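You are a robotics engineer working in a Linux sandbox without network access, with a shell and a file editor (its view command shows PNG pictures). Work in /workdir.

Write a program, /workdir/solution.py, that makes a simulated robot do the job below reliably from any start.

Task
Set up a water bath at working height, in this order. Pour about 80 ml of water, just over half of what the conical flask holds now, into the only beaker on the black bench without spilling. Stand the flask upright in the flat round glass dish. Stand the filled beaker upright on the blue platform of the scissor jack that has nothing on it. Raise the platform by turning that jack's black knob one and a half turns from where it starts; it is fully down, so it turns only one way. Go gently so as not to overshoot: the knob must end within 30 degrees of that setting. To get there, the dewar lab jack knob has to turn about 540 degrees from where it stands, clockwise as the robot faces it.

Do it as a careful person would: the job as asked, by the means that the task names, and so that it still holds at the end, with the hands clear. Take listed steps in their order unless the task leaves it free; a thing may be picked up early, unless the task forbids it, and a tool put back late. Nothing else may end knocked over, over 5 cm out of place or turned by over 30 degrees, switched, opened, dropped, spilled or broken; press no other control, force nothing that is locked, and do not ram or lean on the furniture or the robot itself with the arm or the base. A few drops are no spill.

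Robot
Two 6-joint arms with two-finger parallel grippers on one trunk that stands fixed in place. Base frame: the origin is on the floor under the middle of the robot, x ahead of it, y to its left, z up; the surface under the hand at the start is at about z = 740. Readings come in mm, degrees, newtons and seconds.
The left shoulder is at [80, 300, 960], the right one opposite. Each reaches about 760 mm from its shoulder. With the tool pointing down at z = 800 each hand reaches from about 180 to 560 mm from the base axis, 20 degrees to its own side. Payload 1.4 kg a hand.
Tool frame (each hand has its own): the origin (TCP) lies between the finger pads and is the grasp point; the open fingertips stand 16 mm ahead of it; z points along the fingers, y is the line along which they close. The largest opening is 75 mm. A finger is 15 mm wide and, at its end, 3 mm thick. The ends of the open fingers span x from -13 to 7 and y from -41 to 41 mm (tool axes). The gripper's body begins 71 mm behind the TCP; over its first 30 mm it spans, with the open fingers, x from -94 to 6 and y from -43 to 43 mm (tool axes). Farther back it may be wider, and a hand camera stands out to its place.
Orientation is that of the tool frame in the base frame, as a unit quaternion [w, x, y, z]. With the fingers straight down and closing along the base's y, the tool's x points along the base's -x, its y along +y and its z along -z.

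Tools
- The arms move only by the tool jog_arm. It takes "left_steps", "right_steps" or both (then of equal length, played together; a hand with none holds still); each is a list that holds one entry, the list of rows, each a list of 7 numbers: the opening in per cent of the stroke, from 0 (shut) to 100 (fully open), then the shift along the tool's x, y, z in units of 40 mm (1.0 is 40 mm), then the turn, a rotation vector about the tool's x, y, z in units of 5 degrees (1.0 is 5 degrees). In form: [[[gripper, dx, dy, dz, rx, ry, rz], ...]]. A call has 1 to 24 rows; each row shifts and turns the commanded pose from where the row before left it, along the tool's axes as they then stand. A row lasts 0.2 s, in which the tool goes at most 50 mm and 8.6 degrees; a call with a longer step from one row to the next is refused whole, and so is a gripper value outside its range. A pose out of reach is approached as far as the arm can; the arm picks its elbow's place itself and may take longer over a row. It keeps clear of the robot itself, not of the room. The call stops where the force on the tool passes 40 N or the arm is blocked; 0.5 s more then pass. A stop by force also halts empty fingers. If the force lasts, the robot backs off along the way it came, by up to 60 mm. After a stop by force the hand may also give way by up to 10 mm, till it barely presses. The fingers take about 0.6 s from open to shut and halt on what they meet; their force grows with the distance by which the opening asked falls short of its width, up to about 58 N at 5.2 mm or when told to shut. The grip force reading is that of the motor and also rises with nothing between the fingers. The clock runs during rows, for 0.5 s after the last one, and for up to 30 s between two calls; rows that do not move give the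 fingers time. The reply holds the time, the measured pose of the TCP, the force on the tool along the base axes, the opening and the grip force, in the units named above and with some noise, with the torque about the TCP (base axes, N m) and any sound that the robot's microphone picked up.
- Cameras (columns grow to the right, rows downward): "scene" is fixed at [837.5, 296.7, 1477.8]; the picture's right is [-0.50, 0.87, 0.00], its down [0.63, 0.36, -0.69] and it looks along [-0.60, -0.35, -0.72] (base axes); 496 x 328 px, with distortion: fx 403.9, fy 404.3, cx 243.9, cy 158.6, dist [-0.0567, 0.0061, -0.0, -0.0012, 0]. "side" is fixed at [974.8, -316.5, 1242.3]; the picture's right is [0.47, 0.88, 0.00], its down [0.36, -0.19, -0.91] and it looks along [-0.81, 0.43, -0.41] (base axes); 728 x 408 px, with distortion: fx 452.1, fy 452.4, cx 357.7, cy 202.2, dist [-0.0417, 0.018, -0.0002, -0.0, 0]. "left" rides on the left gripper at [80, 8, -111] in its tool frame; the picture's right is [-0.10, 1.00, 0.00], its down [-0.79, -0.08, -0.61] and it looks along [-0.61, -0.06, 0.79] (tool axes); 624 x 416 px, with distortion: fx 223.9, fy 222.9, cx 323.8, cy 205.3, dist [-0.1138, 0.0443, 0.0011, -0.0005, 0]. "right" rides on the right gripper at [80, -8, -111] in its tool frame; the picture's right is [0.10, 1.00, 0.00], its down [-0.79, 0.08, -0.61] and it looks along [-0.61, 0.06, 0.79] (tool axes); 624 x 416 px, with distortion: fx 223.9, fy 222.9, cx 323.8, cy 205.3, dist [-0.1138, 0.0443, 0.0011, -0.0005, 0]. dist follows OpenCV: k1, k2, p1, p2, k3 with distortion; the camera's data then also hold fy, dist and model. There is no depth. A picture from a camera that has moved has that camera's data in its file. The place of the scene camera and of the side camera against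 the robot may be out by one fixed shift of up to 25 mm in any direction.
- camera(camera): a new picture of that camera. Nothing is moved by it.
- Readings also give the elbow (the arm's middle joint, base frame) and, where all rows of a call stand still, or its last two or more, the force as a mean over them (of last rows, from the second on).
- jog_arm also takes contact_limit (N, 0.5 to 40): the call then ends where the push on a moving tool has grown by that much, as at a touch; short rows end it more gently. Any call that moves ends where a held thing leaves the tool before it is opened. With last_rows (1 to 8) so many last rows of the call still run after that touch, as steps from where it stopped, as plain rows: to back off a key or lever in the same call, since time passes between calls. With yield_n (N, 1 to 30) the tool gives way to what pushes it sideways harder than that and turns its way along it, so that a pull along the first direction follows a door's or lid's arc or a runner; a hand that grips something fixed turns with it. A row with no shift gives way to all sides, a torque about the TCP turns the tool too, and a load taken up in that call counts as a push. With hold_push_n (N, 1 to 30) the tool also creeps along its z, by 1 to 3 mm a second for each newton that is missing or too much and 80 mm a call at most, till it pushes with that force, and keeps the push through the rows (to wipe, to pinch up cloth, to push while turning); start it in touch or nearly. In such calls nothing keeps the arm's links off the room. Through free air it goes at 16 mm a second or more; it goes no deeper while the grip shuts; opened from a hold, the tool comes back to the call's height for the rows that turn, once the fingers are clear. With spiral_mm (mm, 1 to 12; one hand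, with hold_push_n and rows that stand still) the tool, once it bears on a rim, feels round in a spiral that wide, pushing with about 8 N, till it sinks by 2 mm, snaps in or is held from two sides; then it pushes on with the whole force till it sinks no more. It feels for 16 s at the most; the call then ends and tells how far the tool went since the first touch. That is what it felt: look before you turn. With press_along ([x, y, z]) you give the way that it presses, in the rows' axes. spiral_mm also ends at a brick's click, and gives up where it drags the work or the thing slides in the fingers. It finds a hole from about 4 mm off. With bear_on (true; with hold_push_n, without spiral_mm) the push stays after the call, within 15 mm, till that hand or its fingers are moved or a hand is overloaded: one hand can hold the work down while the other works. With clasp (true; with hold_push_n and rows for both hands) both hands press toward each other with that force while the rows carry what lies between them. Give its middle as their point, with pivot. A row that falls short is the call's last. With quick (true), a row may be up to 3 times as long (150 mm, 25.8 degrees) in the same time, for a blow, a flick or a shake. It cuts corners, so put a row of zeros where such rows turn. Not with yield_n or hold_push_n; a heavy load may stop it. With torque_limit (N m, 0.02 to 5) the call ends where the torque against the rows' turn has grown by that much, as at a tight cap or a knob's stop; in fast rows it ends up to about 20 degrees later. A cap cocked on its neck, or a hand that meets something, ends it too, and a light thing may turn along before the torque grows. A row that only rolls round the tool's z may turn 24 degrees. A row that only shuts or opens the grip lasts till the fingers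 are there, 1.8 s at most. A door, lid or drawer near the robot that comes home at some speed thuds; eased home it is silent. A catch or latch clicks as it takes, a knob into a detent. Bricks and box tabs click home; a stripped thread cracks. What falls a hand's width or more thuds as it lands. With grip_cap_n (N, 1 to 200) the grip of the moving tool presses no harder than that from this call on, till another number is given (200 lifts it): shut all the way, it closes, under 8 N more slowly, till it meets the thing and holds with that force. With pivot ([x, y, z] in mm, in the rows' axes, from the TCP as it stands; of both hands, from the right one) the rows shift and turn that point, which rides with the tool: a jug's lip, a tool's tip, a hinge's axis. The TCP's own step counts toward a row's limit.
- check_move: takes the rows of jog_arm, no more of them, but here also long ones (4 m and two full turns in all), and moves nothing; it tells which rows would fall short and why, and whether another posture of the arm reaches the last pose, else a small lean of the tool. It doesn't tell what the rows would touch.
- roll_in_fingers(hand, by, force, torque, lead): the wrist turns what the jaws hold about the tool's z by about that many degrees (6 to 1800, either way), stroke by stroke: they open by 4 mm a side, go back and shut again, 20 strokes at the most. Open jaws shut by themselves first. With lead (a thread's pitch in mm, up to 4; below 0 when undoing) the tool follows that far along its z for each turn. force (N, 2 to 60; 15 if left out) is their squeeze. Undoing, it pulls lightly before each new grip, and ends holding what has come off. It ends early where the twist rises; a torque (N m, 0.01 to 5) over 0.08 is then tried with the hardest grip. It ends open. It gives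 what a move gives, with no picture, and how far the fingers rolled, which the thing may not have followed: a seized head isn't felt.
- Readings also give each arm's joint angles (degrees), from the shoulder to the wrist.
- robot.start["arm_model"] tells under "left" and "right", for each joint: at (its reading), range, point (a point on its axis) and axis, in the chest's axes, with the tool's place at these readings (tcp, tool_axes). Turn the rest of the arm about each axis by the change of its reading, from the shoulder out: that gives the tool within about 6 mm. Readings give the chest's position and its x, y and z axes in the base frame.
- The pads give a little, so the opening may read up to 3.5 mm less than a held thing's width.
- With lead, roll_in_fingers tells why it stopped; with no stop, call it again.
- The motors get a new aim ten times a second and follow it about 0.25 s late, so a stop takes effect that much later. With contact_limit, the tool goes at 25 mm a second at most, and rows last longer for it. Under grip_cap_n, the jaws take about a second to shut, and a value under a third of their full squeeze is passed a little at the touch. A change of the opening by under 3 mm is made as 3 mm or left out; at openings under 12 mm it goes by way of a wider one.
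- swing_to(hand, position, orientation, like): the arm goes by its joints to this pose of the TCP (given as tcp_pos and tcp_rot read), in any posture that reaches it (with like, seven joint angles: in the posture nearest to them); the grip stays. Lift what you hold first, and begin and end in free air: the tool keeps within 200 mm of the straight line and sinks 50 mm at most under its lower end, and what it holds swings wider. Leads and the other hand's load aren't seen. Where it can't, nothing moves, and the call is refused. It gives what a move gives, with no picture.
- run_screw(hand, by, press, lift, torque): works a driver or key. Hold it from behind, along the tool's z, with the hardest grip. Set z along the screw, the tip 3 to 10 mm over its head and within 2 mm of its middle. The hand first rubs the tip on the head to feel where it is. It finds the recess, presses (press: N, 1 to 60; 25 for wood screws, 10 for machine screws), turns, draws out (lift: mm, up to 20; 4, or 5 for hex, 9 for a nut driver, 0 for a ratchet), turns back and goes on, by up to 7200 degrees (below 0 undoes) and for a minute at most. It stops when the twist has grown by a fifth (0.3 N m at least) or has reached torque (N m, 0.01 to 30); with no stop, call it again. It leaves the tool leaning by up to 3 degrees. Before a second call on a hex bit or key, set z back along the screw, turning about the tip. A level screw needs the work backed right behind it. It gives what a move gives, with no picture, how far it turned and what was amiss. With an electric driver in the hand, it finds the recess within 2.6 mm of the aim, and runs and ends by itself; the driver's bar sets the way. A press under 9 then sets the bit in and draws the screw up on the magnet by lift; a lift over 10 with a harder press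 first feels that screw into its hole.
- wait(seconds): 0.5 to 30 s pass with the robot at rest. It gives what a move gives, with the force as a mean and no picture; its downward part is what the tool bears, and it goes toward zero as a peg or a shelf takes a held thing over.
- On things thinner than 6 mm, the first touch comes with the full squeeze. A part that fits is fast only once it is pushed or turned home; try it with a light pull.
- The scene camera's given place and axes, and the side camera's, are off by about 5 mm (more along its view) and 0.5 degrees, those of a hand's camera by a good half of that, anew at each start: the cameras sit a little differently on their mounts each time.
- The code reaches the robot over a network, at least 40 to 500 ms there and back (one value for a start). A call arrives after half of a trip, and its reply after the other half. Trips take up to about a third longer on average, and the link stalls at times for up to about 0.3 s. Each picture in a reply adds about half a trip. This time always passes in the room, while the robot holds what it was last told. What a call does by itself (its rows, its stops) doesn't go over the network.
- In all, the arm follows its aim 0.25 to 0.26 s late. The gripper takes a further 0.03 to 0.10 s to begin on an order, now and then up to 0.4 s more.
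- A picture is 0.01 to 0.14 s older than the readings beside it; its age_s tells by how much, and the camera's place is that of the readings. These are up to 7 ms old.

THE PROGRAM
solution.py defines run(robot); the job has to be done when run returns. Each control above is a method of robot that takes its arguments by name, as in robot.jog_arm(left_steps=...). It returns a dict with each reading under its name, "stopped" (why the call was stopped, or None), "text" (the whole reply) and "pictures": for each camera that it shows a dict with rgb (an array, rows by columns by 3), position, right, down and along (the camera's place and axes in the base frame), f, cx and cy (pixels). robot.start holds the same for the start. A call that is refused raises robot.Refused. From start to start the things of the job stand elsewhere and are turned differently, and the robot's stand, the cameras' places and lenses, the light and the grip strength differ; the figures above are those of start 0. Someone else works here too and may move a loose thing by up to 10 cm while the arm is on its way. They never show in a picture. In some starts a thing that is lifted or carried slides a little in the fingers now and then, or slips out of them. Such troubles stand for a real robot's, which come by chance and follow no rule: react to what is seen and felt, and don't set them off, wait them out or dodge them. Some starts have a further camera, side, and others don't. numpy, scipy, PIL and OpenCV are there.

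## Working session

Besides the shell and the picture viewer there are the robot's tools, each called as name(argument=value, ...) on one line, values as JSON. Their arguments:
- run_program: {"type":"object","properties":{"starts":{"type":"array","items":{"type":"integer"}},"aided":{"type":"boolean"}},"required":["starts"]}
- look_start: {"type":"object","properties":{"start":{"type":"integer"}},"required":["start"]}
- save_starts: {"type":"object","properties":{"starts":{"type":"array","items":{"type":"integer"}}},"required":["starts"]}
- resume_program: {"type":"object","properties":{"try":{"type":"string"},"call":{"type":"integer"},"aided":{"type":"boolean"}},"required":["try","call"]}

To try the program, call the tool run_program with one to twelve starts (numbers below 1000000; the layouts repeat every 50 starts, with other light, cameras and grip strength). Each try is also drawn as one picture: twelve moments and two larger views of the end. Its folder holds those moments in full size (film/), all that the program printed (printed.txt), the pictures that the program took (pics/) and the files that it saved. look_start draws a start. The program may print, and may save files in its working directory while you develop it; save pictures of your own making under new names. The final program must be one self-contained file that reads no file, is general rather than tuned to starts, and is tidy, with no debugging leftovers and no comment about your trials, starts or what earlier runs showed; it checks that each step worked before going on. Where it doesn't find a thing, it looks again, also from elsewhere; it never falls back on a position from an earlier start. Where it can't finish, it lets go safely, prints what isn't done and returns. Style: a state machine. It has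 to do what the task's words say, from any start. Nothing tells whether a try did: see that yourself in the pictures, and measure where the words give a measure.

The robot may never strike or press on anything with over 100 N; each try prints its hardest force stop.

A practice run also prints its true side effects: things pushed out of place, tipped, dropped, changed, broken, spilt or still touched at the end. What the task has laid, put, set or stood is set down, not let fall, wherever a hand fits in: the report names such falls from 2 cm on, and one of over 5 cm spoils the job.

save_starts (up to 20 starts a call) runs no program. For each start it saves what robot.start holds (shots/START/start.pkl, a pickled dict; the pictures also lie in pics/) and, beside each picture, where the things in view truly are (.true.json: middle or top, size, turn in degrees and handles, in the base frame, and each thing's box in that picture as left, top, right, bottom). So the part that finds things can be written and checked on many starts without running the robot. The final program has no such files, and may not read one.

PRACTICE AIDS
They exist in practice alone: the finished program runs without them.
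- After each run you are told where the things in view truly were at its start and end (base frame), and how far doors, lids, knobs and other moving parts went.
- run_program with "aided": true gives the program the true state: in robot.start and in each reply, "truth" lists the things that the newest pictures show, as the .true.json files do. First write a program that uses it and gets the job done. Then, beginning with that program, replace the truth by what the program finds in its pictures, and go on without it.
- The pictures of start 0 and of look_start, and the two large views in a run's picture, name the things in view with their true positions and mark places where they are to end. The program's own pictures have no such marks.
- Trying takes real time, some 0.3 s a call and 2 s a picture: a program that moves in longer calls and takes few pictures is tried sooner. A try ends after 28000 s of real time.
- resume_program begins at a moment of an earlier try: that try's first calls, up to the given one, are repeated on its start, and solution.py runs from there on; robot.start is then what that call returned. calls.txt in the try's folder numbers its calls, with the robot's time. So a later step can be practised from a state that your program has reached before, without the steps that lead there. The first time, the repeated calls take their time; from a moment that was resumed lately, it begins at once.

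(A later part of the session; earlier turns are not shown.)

```bash
cd /workdir; wc -l src/*; cat build.sh
```

```text
  170 src/p1_geom.py
  296 src/p2_cal.py
  144 src/p3_glass.py
   26 src/p4_knob.py
  170 src/p5_arm.py
  126 src/p6_plan.py
  259 src/p7_rig.py
  231 src/p8_hands.py
  467 src/p9_job.py
 1889 total
#!/bin/bash
# build.sh [experiment]   (no arg = final; 'log' = full job with logging)
cd /workdir
if [ -n "$1" ]; then cat src/p[1-9]*.py dev/devlib.py dev/trace.py dev/$1.py > solution.py; else cat src/p*.py > solution.py; fi
python3 -m py_compile solution.py
```

```bash
cd /workdir; cat src/p9_job.py
```

```text
# ---------------------------------------------------------------- the job

WANTED_ML, WANTED_TURN = 80.0, 540.0
FLASK_KG, BEAKER_KG = 0.26, 0.09  # as they stand at the start
POURING_DIPS, FLASK_DIPS, BEAKER_DIPS = (15, 25, 40), (55, 40, 70), (35, 45)
POISED = (55.0, 62.0)  # tilt and extra height at which the flask arrives over the beaker
BRIMMING, STEEPEST = 70.0, 104.0  # tilts between which the water runs
FIRST_DROP, ML_PER_DEGREE = 81.5, 10.0  # the tilt at which it starts, and how it goes on
POUR_SWEEP = ((96.0, 0.0), POISED, (80.0, 0.0), (55.0, 0.0), (68.0, 0.0))
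PINCH_RADIUS = 27.0  # from the knob's axis to the TCP
LONGEST_STROKE = 35.0  # well under the angle from lobe to lobe, so that the lobes tell how far the knob has followed
SEEKING = np.array([(-4.5, 0, 0), (0, 4, 0), (4, 0, 0), (0, -4, 0), (-3, -1, 0), (2.5, 0, 0)])  # mm from the dish's middle


def pouring(beaker, way, grasp, tilt, higher=0.0):
    """The tool's pose with the flask's lip over the beaker, tipped toward the azimuth way[0] and spun by way[1]."""
    az, spin = way
    tip = turn(tilt * heading(az + 90))
    above_rim = np.interp(tilt, (50, 60, 70, 80, 90), (64, 49, 38, 30, 26)) + higher
    lip = beaker + (BEAKER.height + above_rim) * UP + 2 * heading(az)
    return compose((lip - tip @ (145 * UP + 16 * heading(az)), tip @ rot_z(az + spin)), invert(grasp))


def at_knob(jack, angle, side, turned, radius):
    """Tool pose with the fingers on the knob's two faces, `angle` degrees from straight above toward the jack's left."""
    outward = jack.R @ rot_x(-angle)[:, 2]
    closing = side * jack.R[:, 0]
    centre = jack.to_base([KNOB_X, 0, KNOB_Z + KNOB_RISE * turned])
    return centre + radius * outward, np.c_[np.cross(outward, closing), closing, -outward]


class Job(Hands):
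    """A state machine: each state does one step, checks it, and returns the state that follows."""

    ATTEMPTS = 10

    def __init__(self, robot):
        super().__init__(robot)
        self.pourer, self.pouring_dip = "right", POURING_DIPS[0]
        self.poured, self.steepest = 0.0, 0.0
        self.dish_offset = np.zeros(3)
        self.turned, self.unseen_turn, self.first_phase = 0.0, 0.0, None
        self.open_steps = [("pouring 80 ml into the beaker", self.arrange, [FLASK, BEAKER, DISH]),
                           ("standing the flask in the dish", self.stand_flask, [FLASK, BEAKER, DISH]),
                           ("standing the beaker on the jack", self.stand_beaker, [BEAKER]),
                           ("turning the knob", self.turn_knob, [])]

    @property
    def helper(self):
        return OTHER[self.pourer]

    def run(self):
        state, troubles = self.prepare, 0
        while state is not None:
            try:
                state = state()
            except (Trouble, self.robot.Refused) as trouble:
                print("Trouble:", trouble)
                troubles += 1
                state = self.recover if troubles < self.ATTEMPTS else None
        self.withdraw()
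        for name, *_ in self.open_steps:
            print("Not done:", name)

    # ---- states

    def prepare(self):
        self.find_jack()
        self.survey([FLASK, BEAKER, DISH])
        self.pourer = "left" if self.jack.to_own(self.places[FLASK])[1] > 0 else "right"
        return self.next_step

    def next_step(self):
        return self.open_steps[0][1] if self.open_steps else None

    def step_done(self):
        del self.open_steps[0]
        return self.next_step

    def recover(self):
        """Frees the hands and takes stock of the bench again."""
        if self.calibration.jack is None:
            return self.prepare
        for hand in SIDE:
            self.free_hand(hand)
        for hand in SIDE:
            self.park(hand)
        loose = self.open_steps[0][2]
        if loose and all(self.places.get(thing, BENCH * UP)[2] == BENCH for thing in loose):
            self.survey(loose)
        return self.next_step

    def arrange(self):
        """Sees that the beaker stands where the flask can be tipped over it."""
        self.pourer, self.pouring_dip, _ = self.plan_transfer(FLASK, [self.places[FLASK]], [self.pourer, self.helper], POURING_DIPS)
        grasp, place = nominal_grasp(FLASK, self.pouring_dip), self.locate(BEAKER, self.helper)
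        if place[2] == BENCH and self.plan_pour(place, grasp, 9):
            return self.pour
        hand, dip, _ = self.plan_transfer(BEAKER, [place], [self.helper], BEAKER_DIPS)
        for needed in (14, 9):
            for spot in self.spare_places(hand, BEAKER, nominal_grasp(BEAKER, dip), place, needed):
                if self.plan_pour(spot, grasp, needed):
                    self.take(hand, BEAKER, dip, BEAKER_KG + self.poured / 1000)
                    self.stand(hand, spot)
                    self.locate(BEAKER, hand)
                    return self.pour
        raise Trouble("there is no place to pour")

    def pour(self):
        arm, watcher = self.arms[self.pourer], self.arms[self.helper]
        if arm.thing is None:
            self.take(self.pourer, FLASK, self.pouring_dip, FLASK_KG - self.poured / 1000)
        known = self.places[BEAKER]
        plan = self.plan_pour(known, arm.grasp, 9) or self.plan_pour(known, arm.grasp, 3)
        if not plan:
            return self.put_flask_back
        way, watch = plan
        self.go(self.helper, watch)
        self.carry(self.pourer, pouring(known, way, arm.grasp, *POISED))
        self.check_grip(self.pourer)
        beaker = self.spot(BEAKER, watcher.look())
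        if beaker is None or apart(beaker, known) > 8:
            self.locate(BEAKER, self.helper)
            return self.pour
        self.places[BEAKER] = beaker
        try:
            filled = self.fill(beaker, way)
        finally:
            self.tip_to(beaker, way, POISED[0], 2.5)
            arm.move(pouring(beaker, way, arm.grasp, *POISED), 12)
            self.allow_for_sinking(way)
        if not filled:
            return self.pour
        self.step_done()
        return self.put_flask_back

    def put_flask_back(self):
        """Stands the flask where it can be taken again with steep fingers."""
        steep = nominal_grasp(FLASK, FLASK_DIPS[0])
        self.put_back(self.pourer, lambda place: self.plan_grip(self.pourer, FLASK, place, steep)[1] > 6)
        return self.next_step

    def stand_flask(self):
        """Takes the flask anew with steep fingers, so that the camera shows its foot, and feels it into the dish."""
        self.park(self.helper)
        if FLASK in self.leans:
            return self.lift_flask_off
        if self.places[FLASK][2] == BENCH + IN_DISH:
            return self.check_flask
        dish = self.locate(DISH, self.pourer)
        hand, dip, _ = self.plan_transfer(FLASK, [dish + IN_DISH * UP], [self.pourer, self.helper], FLASK_DIPS)
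        self.take(hand, FLASK, dip, FLASK_KG - self.poured / 1000)
        self.seat_flask(hand, self.aim_at_dish(hand))
        return self.check_flask

    def lift_flask_off(self):
        """Moves a flask that sits badly from the dish to the bench, where it can be taken straight again."""
        hand, dip, _ = self.plan_transfer(FLASK, [self.places[FLASK]], [self.pourer], FLASK_DIPS)
        self.take(hand, FLASK, dip, FLASK_KG - self.poured / 1000)
        return self.put_flask_back

    def check_flask(self):
        foot = self.places[FLASK]
        views = list(filter(None, [self.look_at(self.pourer, foot + 40 * UP, swing, 45, 260) for swing in (-25, 30)]))
        match, place, lean = FLASK.fit_lean(views, foot)
        if match < FLASK.threshold:
            self.places[FLASK] = at_height(foot, BENCH)
            raise Trouble("the flask is not seen in the dish")
        dish, match = DISH.search(views, plan_grid(place, 60, 3.0, BENCH).reshape(-1, 3))
        beside = match > DISH.threshold and apart(dish, place) > 14
        if beside or np.linalg.norm(lean) > 5:
            self.places[FLASK], self.leans[FLASK] = place, lean
            self.places[DISH] = dish if beside else self.places[DISH]
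            self.dish_offset += 0 if beside else 4 * unit(np.cross(lean, UP))
            raise Trouble("the flask does not sit in the dish")
        self.park(self.pourer)
        return self.step_done

    def stand_beaker(self):
        if self.well_on_platform(self.locate(BEAKER, self.helper)):
            return self.check_beaker
        toward = unit(at_height(arm_root(self.helper) - self.jack.origin, 0))
        goals = [at_height(self.jack.origin + offset * toward, PLATE_TOP) for offset in (0, 15, 30)]
        hand, dip, goal = self.plan_transfer(BEAKER, goals, [self.helper, self.pourer], BEAKER_DIPS)
        self.take(hand, BEAKER, dip, BEAKER_KG + self.poured / 1000)
        self.stand(hand, goal)
        return self.check_beaker

    def check_beaker(self):
        for hand, swing in itertools.product((self.helper, self.pourer), (0, 30)):
            view = self.look_at(hand, self.places[BEAKER] + 30 * UP, swing, 45, 260)
            place = view and self.spot(BEAKER, view)
            if place is not None and self.well_on_platform(place):
                return self.step_done
        raise Trouble("the beaker is not seen on the platform")

    def well_on_platform(self, place):
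        return place[2] == PLATE_TOP and (abs(self.jack.to_own(place)[:2]) < PLATE_HALF - BEAKER.radius - 10).all()

    def turn_knob(self):
        for hand in SIDE:
            self.park(hand)
        hand, side, first, last = self.plan_strokes()
        watcher, watch = self.plan_knob_view(hand, side, first, last)
        self.arms[hand].grip(34)
        for _ in range(int(1.3 * WANTED_TURN / (first - last)) + 6):
            self.go(watcher, watch)
            self.read_knob(self.arms[watcher])
            left = WANTED_TURN - self.turned
            if abs(left) < 8:
                return self.step_done
            stroke, middle = left / np.ceil(abs(left) / (first - last)), (first + last) / 2
            self.stroke(hand, side, middle + stroke / 2, middle - stroke / 2)
        raise Trouble("the knob does not follow the hand")

    def withdraw(self):
        """Leaves both hands empty and clear, as far as that can be done safely."""
        for action, hand in itertools.product((self.free_hand, self.park) if self.open_steps else (self.park,), SIDE):
            try:
                action(hand)
            except (Trouble, self.robot.Refused) as trouble:
                print("Trouble:", trouble)

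    # ---- pouring

    def plan_pour(self, beaker, grasp, needed):
        """A way of tipping the flask over a beaker, and a pose to watch it from, with this margin; or None.

        The stream runs more forward than sideways of the hand, so that it misses the lower finger.
        """
        hand, arm = self.pourer, self.arms[self.pourer]
        room = self.room(hand, [FLASK, BEAKER], PARKED)
        room.posts.append((beaker, 27, BENCH + 80))
        bearing, load = azimuth(beaker - arm_root(hand)), balls_at(FLASK.balls(), grasp)
        ways = [(bearing + side * a, -side * spin) for spin in (60, 70) for a in range(50, 141, 10) for side in (1, -1)]
        sweeps = [[pouring(beaker, way, grasp, *stage) for stage in POUR_SWEEP] for way in ways]
        margins = np.array([self.margin(hand, sweep, room, 35, load, needed) for sweep in sweeps])
        for i in np.argsort(-np.minimum(margins, 15), kind="stable")[:8]:
            if margins[i] > needed:
                watch = self.plan_watch(beaker, np.array([np.vstack([
                    arm_balls(arm, arm.joints(pose), 35), balls_at(load, pose)]) for pose in sweeps[i]]))
                if watch is not None:
                    return ways[i], watch
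        return None

    def plan_watch(self, beaker, swept):
        """A pose from which the helper's camera sees the water rise, clear of the pouring arm's sweep; or None."""
        hand, point = self.helper, beaker + 25 * UP
        room = self.room(hand, [BEAKER])
        room.posts.append((beaker, BEAKER.radius, BENCH + BEAKER.height))
        room.other_arm = np.vstack([room.other_arm, *swept])
        sight = Room(self.jack, other_arm=np.vstack(swept[[0, 2]]))
        options = []
        for az in azimuth(beaker - arm_root(hand)) + np.arange(-90, 91, 15):
            behind = np.array([[*(beaker + d * heading(az + a) + 2 * UP), 0] for d in (60, 105) for a in (-15, 15)])
            backdrop = min(sight.gaps(behind, False).min(), 0) / 2
            options += [(distance / 20 + abs(roll) / 20 + elevation / 4 - backdrop, az, elevation, distance, 25, roll)
                        for elevation in (28, 36) for distance in (240, 280, 320) for roll in (0, -40, 40)]
        for _, *option in sorted(options):
            pose = look_pose(hand, point, *option)
            if self.margin(hand, [pose], room, enough=8) > 8:
                eye = pose[0] + pose[1] @ CAMERA_PLACE[hand]
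                line = np.array([[*(point + (eye - point) * t), 15] for t in np.linspace(0.2, 0.9, 8)])
                if sight.gaps(line, False).min() > 0:
                    return pose
        return None

    def tip_to(self, beaker, way, tilt, pace):
        """Tips the flask about its lip, by `pace` degrees a row."""
        arm = self.arms[self.pourer]
        now = np.arccos(compose(arm.aim, arm.grasp)[1][2, 2]) / DEG
        stations = [pouring(beaker, way, arm.grasp, t) for t in np.linspace(now, tilt, int(abs(tilt - now) / 5) + 2)]
        self.steepest = max(self.steepest, tilt)
        arm.lead(smooth([arm.aim] + stations, 4 * pace, pace))

    def allow_for_sinking(self, way):
        """If the flask had to be tipped farther than its shape calls for, it has sunk about the pads by the difference."""
        arm = self.arms[self.pourer]
        sunk = (self.steepest - FIRST_DROP - self.poured / ML_PER_DEGREE) / np.cos(way[1] * DEG)
        if sunk > 3:
            arm.grasp = compose((np.zeros(3), rot_y(-sunk)), arm.grasp)
        self.steepest = 0.0

    def fill(self, beaker, way):
        """Tips the flask little by little until the beaker holds enough. Returns False if the beaker is moved."""
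        arm, watcher = self.arms[self.pourer], self.arms[self.helper]
        tilt = BRIMMING
        self.tip_to(beaker, way, tilt, 2.5)
        arm.settle(tolerance=3, tries=2)
        views = [watcher.glance() for _ in range(2)]
        place, match = BEAKER.refine(views, beaker)
        gauge = LevelGauge(views, place, self.poured == 0)

        def read(pause, count):
            self.robot.wait(seconds=pause)
            views = [watcher.glance() for _ in range(count)]
            if BEAKER.refine(views[-1:], place)[1] < 0.55 * BEAKER.threshold:
                return False
            self.poured = float(np.median([gauge.millilitres(view) for view in views]))
            arm.mass = FLASK_KG - self.poured / 1000
            return True

        while match > 0.7 * BEAKER.threshold and tilt < STEEPEST:
            tilt += 1.8 if self.poured == 0 else np.clip((WANTED_ML - self.poured) / 25, 0.4, 1.3)
            self.tip_to(beaker, way, tilt, 0.5)
            if not read(*((1.0, 1) if self.poured < 45 else (2.5, 2))):
                return False
            if self.poured > WANTED_ML - 3:
                self.tip_to(beaker, way, tilt - 7, 1.5)
                if not read(5.0, 3):
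                    return False
                if self.poured > WANTED_ML - 5:
                    return True
        if tilt < STEEPEST:
            return False
        raise Trouble("the water does not run")

    # ---- the dish

    def plan_dish_view(self, hand):
        """A tool pose near the dish from which the camera sees it past the held flask, or None."""
        arm, dish, room = self.arms[hand], self.places[DISH], self.room(hand, other=PARKED)
        az = self.plan_grip(hand, FLASK, dish + IN_DISH * UP, arm.grasp)[0]
        if az is None:
            raise Trouble("the dish is out of reach")
        rim = dish + np.array([50 * heading(a) for a in range(0, 360, 30)])

        def poses_of(option):
            swing, ahead, aside, height = option
            pose = holding(dish + rot_z(az + swing) @ [ahead, aside, height], az + swing, arm.grasp)
            eye = pose[0] + pose[1] @ CAMERA_PLACE[hand]
            seen = (rim - eye) @ pose[1] @ CAMERA_AXES[hand]
            seen = seen[:, :2] / seen[:, 2:]
            clear = (seen[:, 1] > -0.95).all() and (seen[:, 1] < -0.1).all() and (abs(seen[:, 0]) < 1.2).all()
            return [pose] if clear and not room.hides(eye, dish) else [moved(pose, 1e4 * UP)]

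        options = [(swing, ahead, aside, height) for height in (30, 65, 100) for swing in (0, -20, 20, -45, 45)
                   for ahead in (0, -30, -60, -90, -130) for aside in (-110, 110)]
        option, margin = self.best(hand, options, poses_of, room, arm.width, arm.load_balls, 15)
        return poses_of(option)[0] if margin >= 3 else None

    def aim_at_dish(self, hand):
        """Looks at the dish and the held flask in one picture. Returns the place to aim the flask's foot at."""
        for _ in range(3):
            known, pose = self.places[DISH], self.plan_dish_view(hand)
            if pose is None:
                return known
            self.carry(hand, pose)
            dish = self.spot(DISH, self.check_grip(hand))
            if dish is None:
                break
            self.places[DISH] = dish
            if apart(dish, known) < 7:
                return dish
        raise Trouble("the dish is not where it was")

    def seat_flask(self, hand, dish):
        """Sets the foot lightly on the rim and slides it once round the middle; once it has dropped in, the dish goes along."""
        arm = self.arms[hand]
        az = self.bring(hand, dish, 32)
        seen = self.spot(DISH, self.check_grip(hand))
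        if seen is not None and apart(seen, dish) > 20:
            self.places[DISH] = seen
            raise Trouble("the dish has been moved")
        path = dish + self.dish_offset + SEEKING @ rot_z(az).T
        arm.move(holding(path[0] + (ON_RIM + 9) * UP, az, arm.grasp), 4)
        arm.settle(tolerance=2, tries=2)
        if self.touch_down(hand, path[0] + ON_RIM * UP, az) is None:
            raise Trouble("the flask finds no rim")
        for goal in path[1:]:
            for _ in range(7):
                way, press = at_height(goal - arm.load_pose[0], 0), arm.pose[0][2] - arm.aim[0][2]
                if np.linalg.norm(way) < 1.6:
                    break
                arm.lead([moved(arm.aim, 2 * unit(way) + np.clip(press - 3.5, -1, 1) * UP)])
        self.places[DISH] = at_height(arm.load_pose[0], BENCH)
        self.let_go(hand, self.places[DISH] + IN_DISH * UP)

    # ---- the knob

    def plan_strokes(self):
        """The hand, the way round it is held, and the first and last angle of a stroke amid the widest free arc."""
        def margin(hand, side, angle):
            room, least = self.room(hand, other=PARKED), np.inf
            for radius in (PINCH_RADIUS, 55, 73):
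                q = self.calibration.joints_for(hand, at_knob(self.jack, angle, side, 0, radius))
                if joint_margin(q) < 0:
                    return -1.0
                least = min(least, joint_margin(q) + 3, room.gaps(arm_balls(self.arms[hand], q, 34)[FAR_FROM_TIPS]).min())
            return least

        angles = np.arange(-50, 56, 2.5)
        margins = {way: np.array([margin(*way, angle) for angle in angles]) for way in itertools.product(SIDE, (1, -1))}
        for needed, shortest in ((8, 25), (5, 15), (2, 10)):
            runs = [(*way, angles[run.stop - 1], angles[run.start]) for way, row in margins.items()
                    for run, in ndimage.find_objects(ndimage.label(row > needed)[0])]
            runs = [run for run in runs if run[2] - run[3] >= shortest]
            if runs:
                hand, side, first, last = max(runs, key=lambda run: run[2] - run[3])
                spare = max(0.0, first - last - LONGEST_STROKE) / 2
                return hand, side, first - spare, last + spare
        raise Trouble("the knob is out of reach")

    def plan_knob_view(self, hand, side, first, last):
        """The hand and pose that see the knob's face best; the idle hand has to keep clear of the strokes."""
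        arm, centre, idle_room = self.arms[hand], self.jack.to_base([KNOB_FACE, 0, KNOB_Z]), self.room(OTHER[hand])
        idle_room.other_arm = np.vstack([arm_balls(arm, arm.joints(at_knob(self.jack, a, side, 0, r)), 34)
                                         for a in np.linspace(first, last, 6) for r in (PINCH_RADIUS, 73)])
        options = []
        for watcher, room, bonus in ((OTHER[hand], idle_room, 0.1), (hand, None, 0.0)):
            pose = self.viewpoint(watcher, centre, self.jack.yaw, 30, 230, 30, room)
            if pose is not None:
                facing = unit(centre - pose[0] - pose[1] @ CAMERA_PLACE[watcher]) @ self.jack.R[:, 0]
                options.append((facing + bonus, watcher, pose))
        if not options:
            raise Trouble("the knob cannot be seen")
        return max(options, key=lambda option: option[0])[1:]

    def read_knob(self, arm):
        """Corrects the count of degrees by where the lobes are seen: the knob has gone some or all of the hand's way."""
        arm.rest(2)
        phase, match = lobe_phase(arm.glance(), self.jack, KNOB_Z + KNOB_RISE * self.turned)
        if match > 0.4:
            if self.first_phase is None:
                self.first_phase = phase - self.turned
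            halfway = self.turned - (self.unseen_turn / 2 if abs(self.unseen_turn) < 1.2 * LONGEST_STROKE else 0)
            self.turned, self.unseen_turn = halfway + wrap(phase - self.first_phase - halfway, 360 / LOBES), 0.0

    def stroke(self, hand, side, first, last):
        """Pinches the knob's faces, swings the hand round its axis, and lets go."""
        arm = self.arms[hand]

        def pose(angle, radius, more=0.0):
            return at_knob(self.jack, angle, side, self.turned + more, radius)

        def angle_now():
            outward = -arm.pose[1][:, 2] @ self.jack.R
            return np.arctan2(outward[1], outward[2]) / DEG

        if self.at_the_knob(hand):
            arm.lead(smooth([arm.aim] + [pose(a, 55) for a in np.linspace(angle_now(), first, 6)], 15, 6))
        else:
            self.go(hand, pose(first, 73))
        radius = PINCH_RADIUS
        for _ in range(4):
            arm.move(pose(first, radius), 7)
            short = (pose(first, PINCH_RADIUS)[0] - arm.pose[0]) @ arm.pose[1][:, 2]
            if short < 2:
                break
            radius -= min(short, 4)
        arm.grip(0, rows=2)
        if not 10 < arm.width < 24:
            raise Trouble("the fingers missed the knob")
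        before = angle_now()
        try:
            arm.lead(smooth([pose(a, radius, first - a) for a in np.linspace(first, last, 13)], 10, 4))
        finally:
            swung = 0.97 * (before - angle_now())
            self.turned, self.unseen_turn = self.turned + swung, self.unseen_turn + swung
        arm.grip(34, rows=2)
        arm.move(pose(last, 55), 9)


def run(robot):
    Job(robot).run()
```

```bash
cd /workdir; cat src/p3_glass.py
```

```text
# ---------------------------------------------------------------- glassware

class Glass:
    """A round glass thing.

    `foot`, if any, is the ring (radius, height) whose near half stands out bright against the bench, `rings` are seen
    all round, `walls` are the straight runs (r0, z0, r1, z1) of its outline, and `posts` (radius, top) enclose it.
    """

    def __init__(self, name, foot, rings, walls, posts, threshold):
        self.name, self.foot, self.walls, self.posts, self.threshold = name, foot, walls, posts, threshold
        self.radius, self.height = max(posts)[0], posts[-1][1]
        near_half = [(*foot, a) for a in np.linspace(-75, 75, 24)] if foot else []
        self.on_foot = np.s_[:, :len(near_half)]
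        self.arcs = np.array(near_half + [(r, z, a + 9 * i) for i, (r, z) in enumerate(rings)
                                          for a in np.linspace(0, 360, int(0.8 * r), endpoint=False)]).T
        self.wall = np.array([(r0 + (r1 - r0) * t, z0 + (z1 - z0) * t, (r1 - r0) / (z1 - z0), side)
                              for r0, z0, r1, z1 in walls for t in np.linspace(0, 1, int((z1 - z0) / 7))
                              for side in (1, -1)]).reshape(-1, 4).T

    def outline(self, eyes):
        """Points and directions of its visible lines, foot first, in its own axes, for each of these eye points."""
        facing = np.arctan2(eyes[:, 1:2], eyes[:, :1])
        r, z, a = self.arcs
        a = facing + a * DEG
        arcs = np.stack([r * np.cos(a), r * np.sin(a), z + 0 * a, -np.sin(a), np.cos(a), 0 * a], -1)
        r, z, slope, side = self.wall
        a = facing + side * np.arccos(np.clip((r + slope * (eyes[:, 2:] - z)) / np.hypot(eyes[:, :1], eyes[:, 1:2]), -1, 1))
        walls = np.stack([r * np.cos(a), r * np.sin(a), z + 0 * a, slope * np.cos(a), slope * np.sin(a), 1 + 0 * a], -1)
        lines = np.concatenate([arcs, walls], 1)
        return lines[..., :3], lines[..., 3:]

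    def hide_in(self, view, pose):
        """Masks the thing in a picture, so that it is not taken for another."""
        place, axes = pose
        view.hide(view.project(self.outline((view.p - place)[None] @ axes)[0][0] @ axes.T + place))

    def balls(self):
        """Balls (x, y, z, radius) that cover it, in its own axes."""
        return np.array([(*((r - 12) * heading(a) + z * UP), 12) for (r, top), z in zip(self.posts, (12, 42, 78, 132))
                         for a in range(0, 360, 45)])

    def match(self, views, places, blur, axes=np.eye(3)):
        """How well the pictures show the thing with its foot at each of these places: about 0 (not at all) to 1."""
        total, count = np.zeros(len(places)), np.zeros(len(places))
        for view in views:
            points, tangents = self.outline((view.p - places) @ axes)
            points = points @ axes.T + places[:, None]
            uv = view.project(points)
            along = view.project(points + tangents @ axes.T) - uv
            along = np.exp(1j * np.arctan2(along[..., 1], along[..., 0]))
            lines, steps = view.grain(blur)
            fit = (sample(lines, uv) / along ** 2).real
            fit[self.on_foot] += (1j * sample(steps, uv[self.on_foot]) / along[self.on_foot]).real
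            shown = view.shows(uv)
            total += (fit * shown).sum(1)
            count += shown.sum(1)
        return total / np.maximum(count, 0.75 * points.shape[1] * np.sqrt(len(views)))

    def refine(self, views, place, axes=np.eye(3)):
        for half, cell in ((4.0, 1.0), (1.0, 0.25)):
            places = plan_grid(place, half, cell, place[2]).reshape(-1, 3)
            score = self.match(views, places, 0.8, axes)
            place = places[score.argmax()]
        return place, float(score.max())

    def search(self, views, places, axes=np.eye(3)):
        """The best of these places for the thing, refined: (place, match)."""
        score = np.concatenate([self.match(views, part, 1.6, axes) for part in np.array_split(places, len(places) // 2000 + 1)])
        found = []
        for _ in range(3):
            peak = places[score.argmax()]
            found.append(self.refine(views, peak, axes))
            score[np.linalg.norm(places - peak, axis=1) < 9] = -1
        return max(found, key=lambda f: f[1])

    def fit_lean(self, views, place):
        """How the thing stands near a place: (match, its foot, its lean as a rotation vector)."""
        best = (0.0, place, np.zeros(3))
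        for half, cell, steepest, step, blur in ((15.0, 3.0, 15, 3, 1.6), (3.0, 1.0, 2, 1, 0.8)):
            places, fits = plan_grid(best[1], half, cell, place[2]).reshape(-1, 3), []
            for lean in plan_grid(best[2], steepest, step, 0).reshape(-1, 3):
                score = self.match(views, places, blur, turn(lean))
                fits.append((float(score.max()), places[score.argmax()], lean))
            best = max(fits, key=lambda fit: fit[0])
        return best


FLASK = Glass("flask", (41.3, 4.3), ((17, 145),), ((41.2, 6, 20.5, 86), (15.7, 106, 16.2, 139)),
              ((42, 30), (35, 60), (28, 100), (19, 146)), 0.8)
BEAKER = Glass("beaker", (33.8, 3.8), ((34.6, 95.8),), ((33.9, 8, 34.1, 90),), ((35, 30), (35, 60), (38, 96)), 0.62)
DISH = Glass("dish", (43.2, 3), ((43, 2.5), (43.2, 15)), (), ((45, 15),), 0.56)
HELD_FLASK = Glass("flask", FLASK.foot, ((17.3, 144.5), (17.3, 145.5), (17.3, 146.5)), FLASK.walls, FLASK.posts, 0.8)
MOUTH = Glass("flask", None, ((17, 145),) * 3, (), FLASK.posts, 0.4)


def fit_in_hand(thing, view, tool, grasp, pivots, slides, asides, blur):
    """The best match for a held thing, among these turns about the pads and shifts up its axis and aside: (match, grasp)."""
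    shifted = grasp[0] + np.array([slide * grasp[1][:, 2] + (0, aside, 0) for slide in slides for aside in asides])
    fits = []
    for pivot in pivots:
        places, axes = shifted @ rot_y(pivot).T, rot_y(pivot) @ grasp[1]
        score = thing.match([view], tool[0] + places @ tool[1].T, blur, tool[1] @ axes)
        fits.append((float(score.max()), (places[score.argmax()], axes)))
    return max(fits, key=lambda fit: fit[0])


class LevelGauge:
    """Reads the beaker's content from the far edge of the water's surface, against a picture of it empty.

    Below that edge the far wall looks lighter than it did; drops above it show only as thin streaks.
    """

    HEIGHTS = np.arange(-3, 62, 0.25)
    INNER_RADIUS = 33.3

    def __init__(self, views, place, dry):
        self.place, self.floor = place, 2.75
        self.empty = np.mean([self.wall(view) for view in views], axis=0)
        if dry:
            fading = -np.median(ndimage.gaussian_filter1d(self.empty, 4, axis=0, order=1), axis=1)
            self.floor = self.HEIGHTS[np.where((self.HEIGHTS > 0) & (self.HEIGHTS < 6), fading, -np.inf).argmax()]
        else:
            self.empty[:] = np.median(self.empty[self.HEIGHTS > 42], axis=0)

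    def wall(self, view):
        """The far wall's brightness by height and direction."""
        around = np.array([heading(azimuth(self.place - view.p) + a) for a in np.linspace(-55, 55, 45)])
        uv = view.project(self.place + self.INNER_RADIUS * around + self.HEIGHTS[:, None, None] * UP)
        return sample(view.rgb.astype(np.float32).mean(2) + 2, uv)

    def millilitres(self, view):
        wall = self.wall(view)
        exposure = np.percentile((wall / self.empty)[self.HEIGHTS > 42], 40)
        lighter = ndimage.gaussian_filter1d(np.percentile(wall / exposure - self.empty, 40, axis=1), 2)
        above = self.HEIGHTS > self.floor + 1.5
        plateau = lighter[above & (self.HEIGHTS < 42)].max()
        if plateau < 0.13 * np.median(self.empty):
            return 0.0
        wet = np.minimum(lighter / plateau, 0.8) - 0.4
        height = self.HEIGHTS[above][np.cumsum(wet[above]).argmax()]
        return np.pi * self.INNER_RADIUS ** 2 * (height - self.floor) / 1000
```

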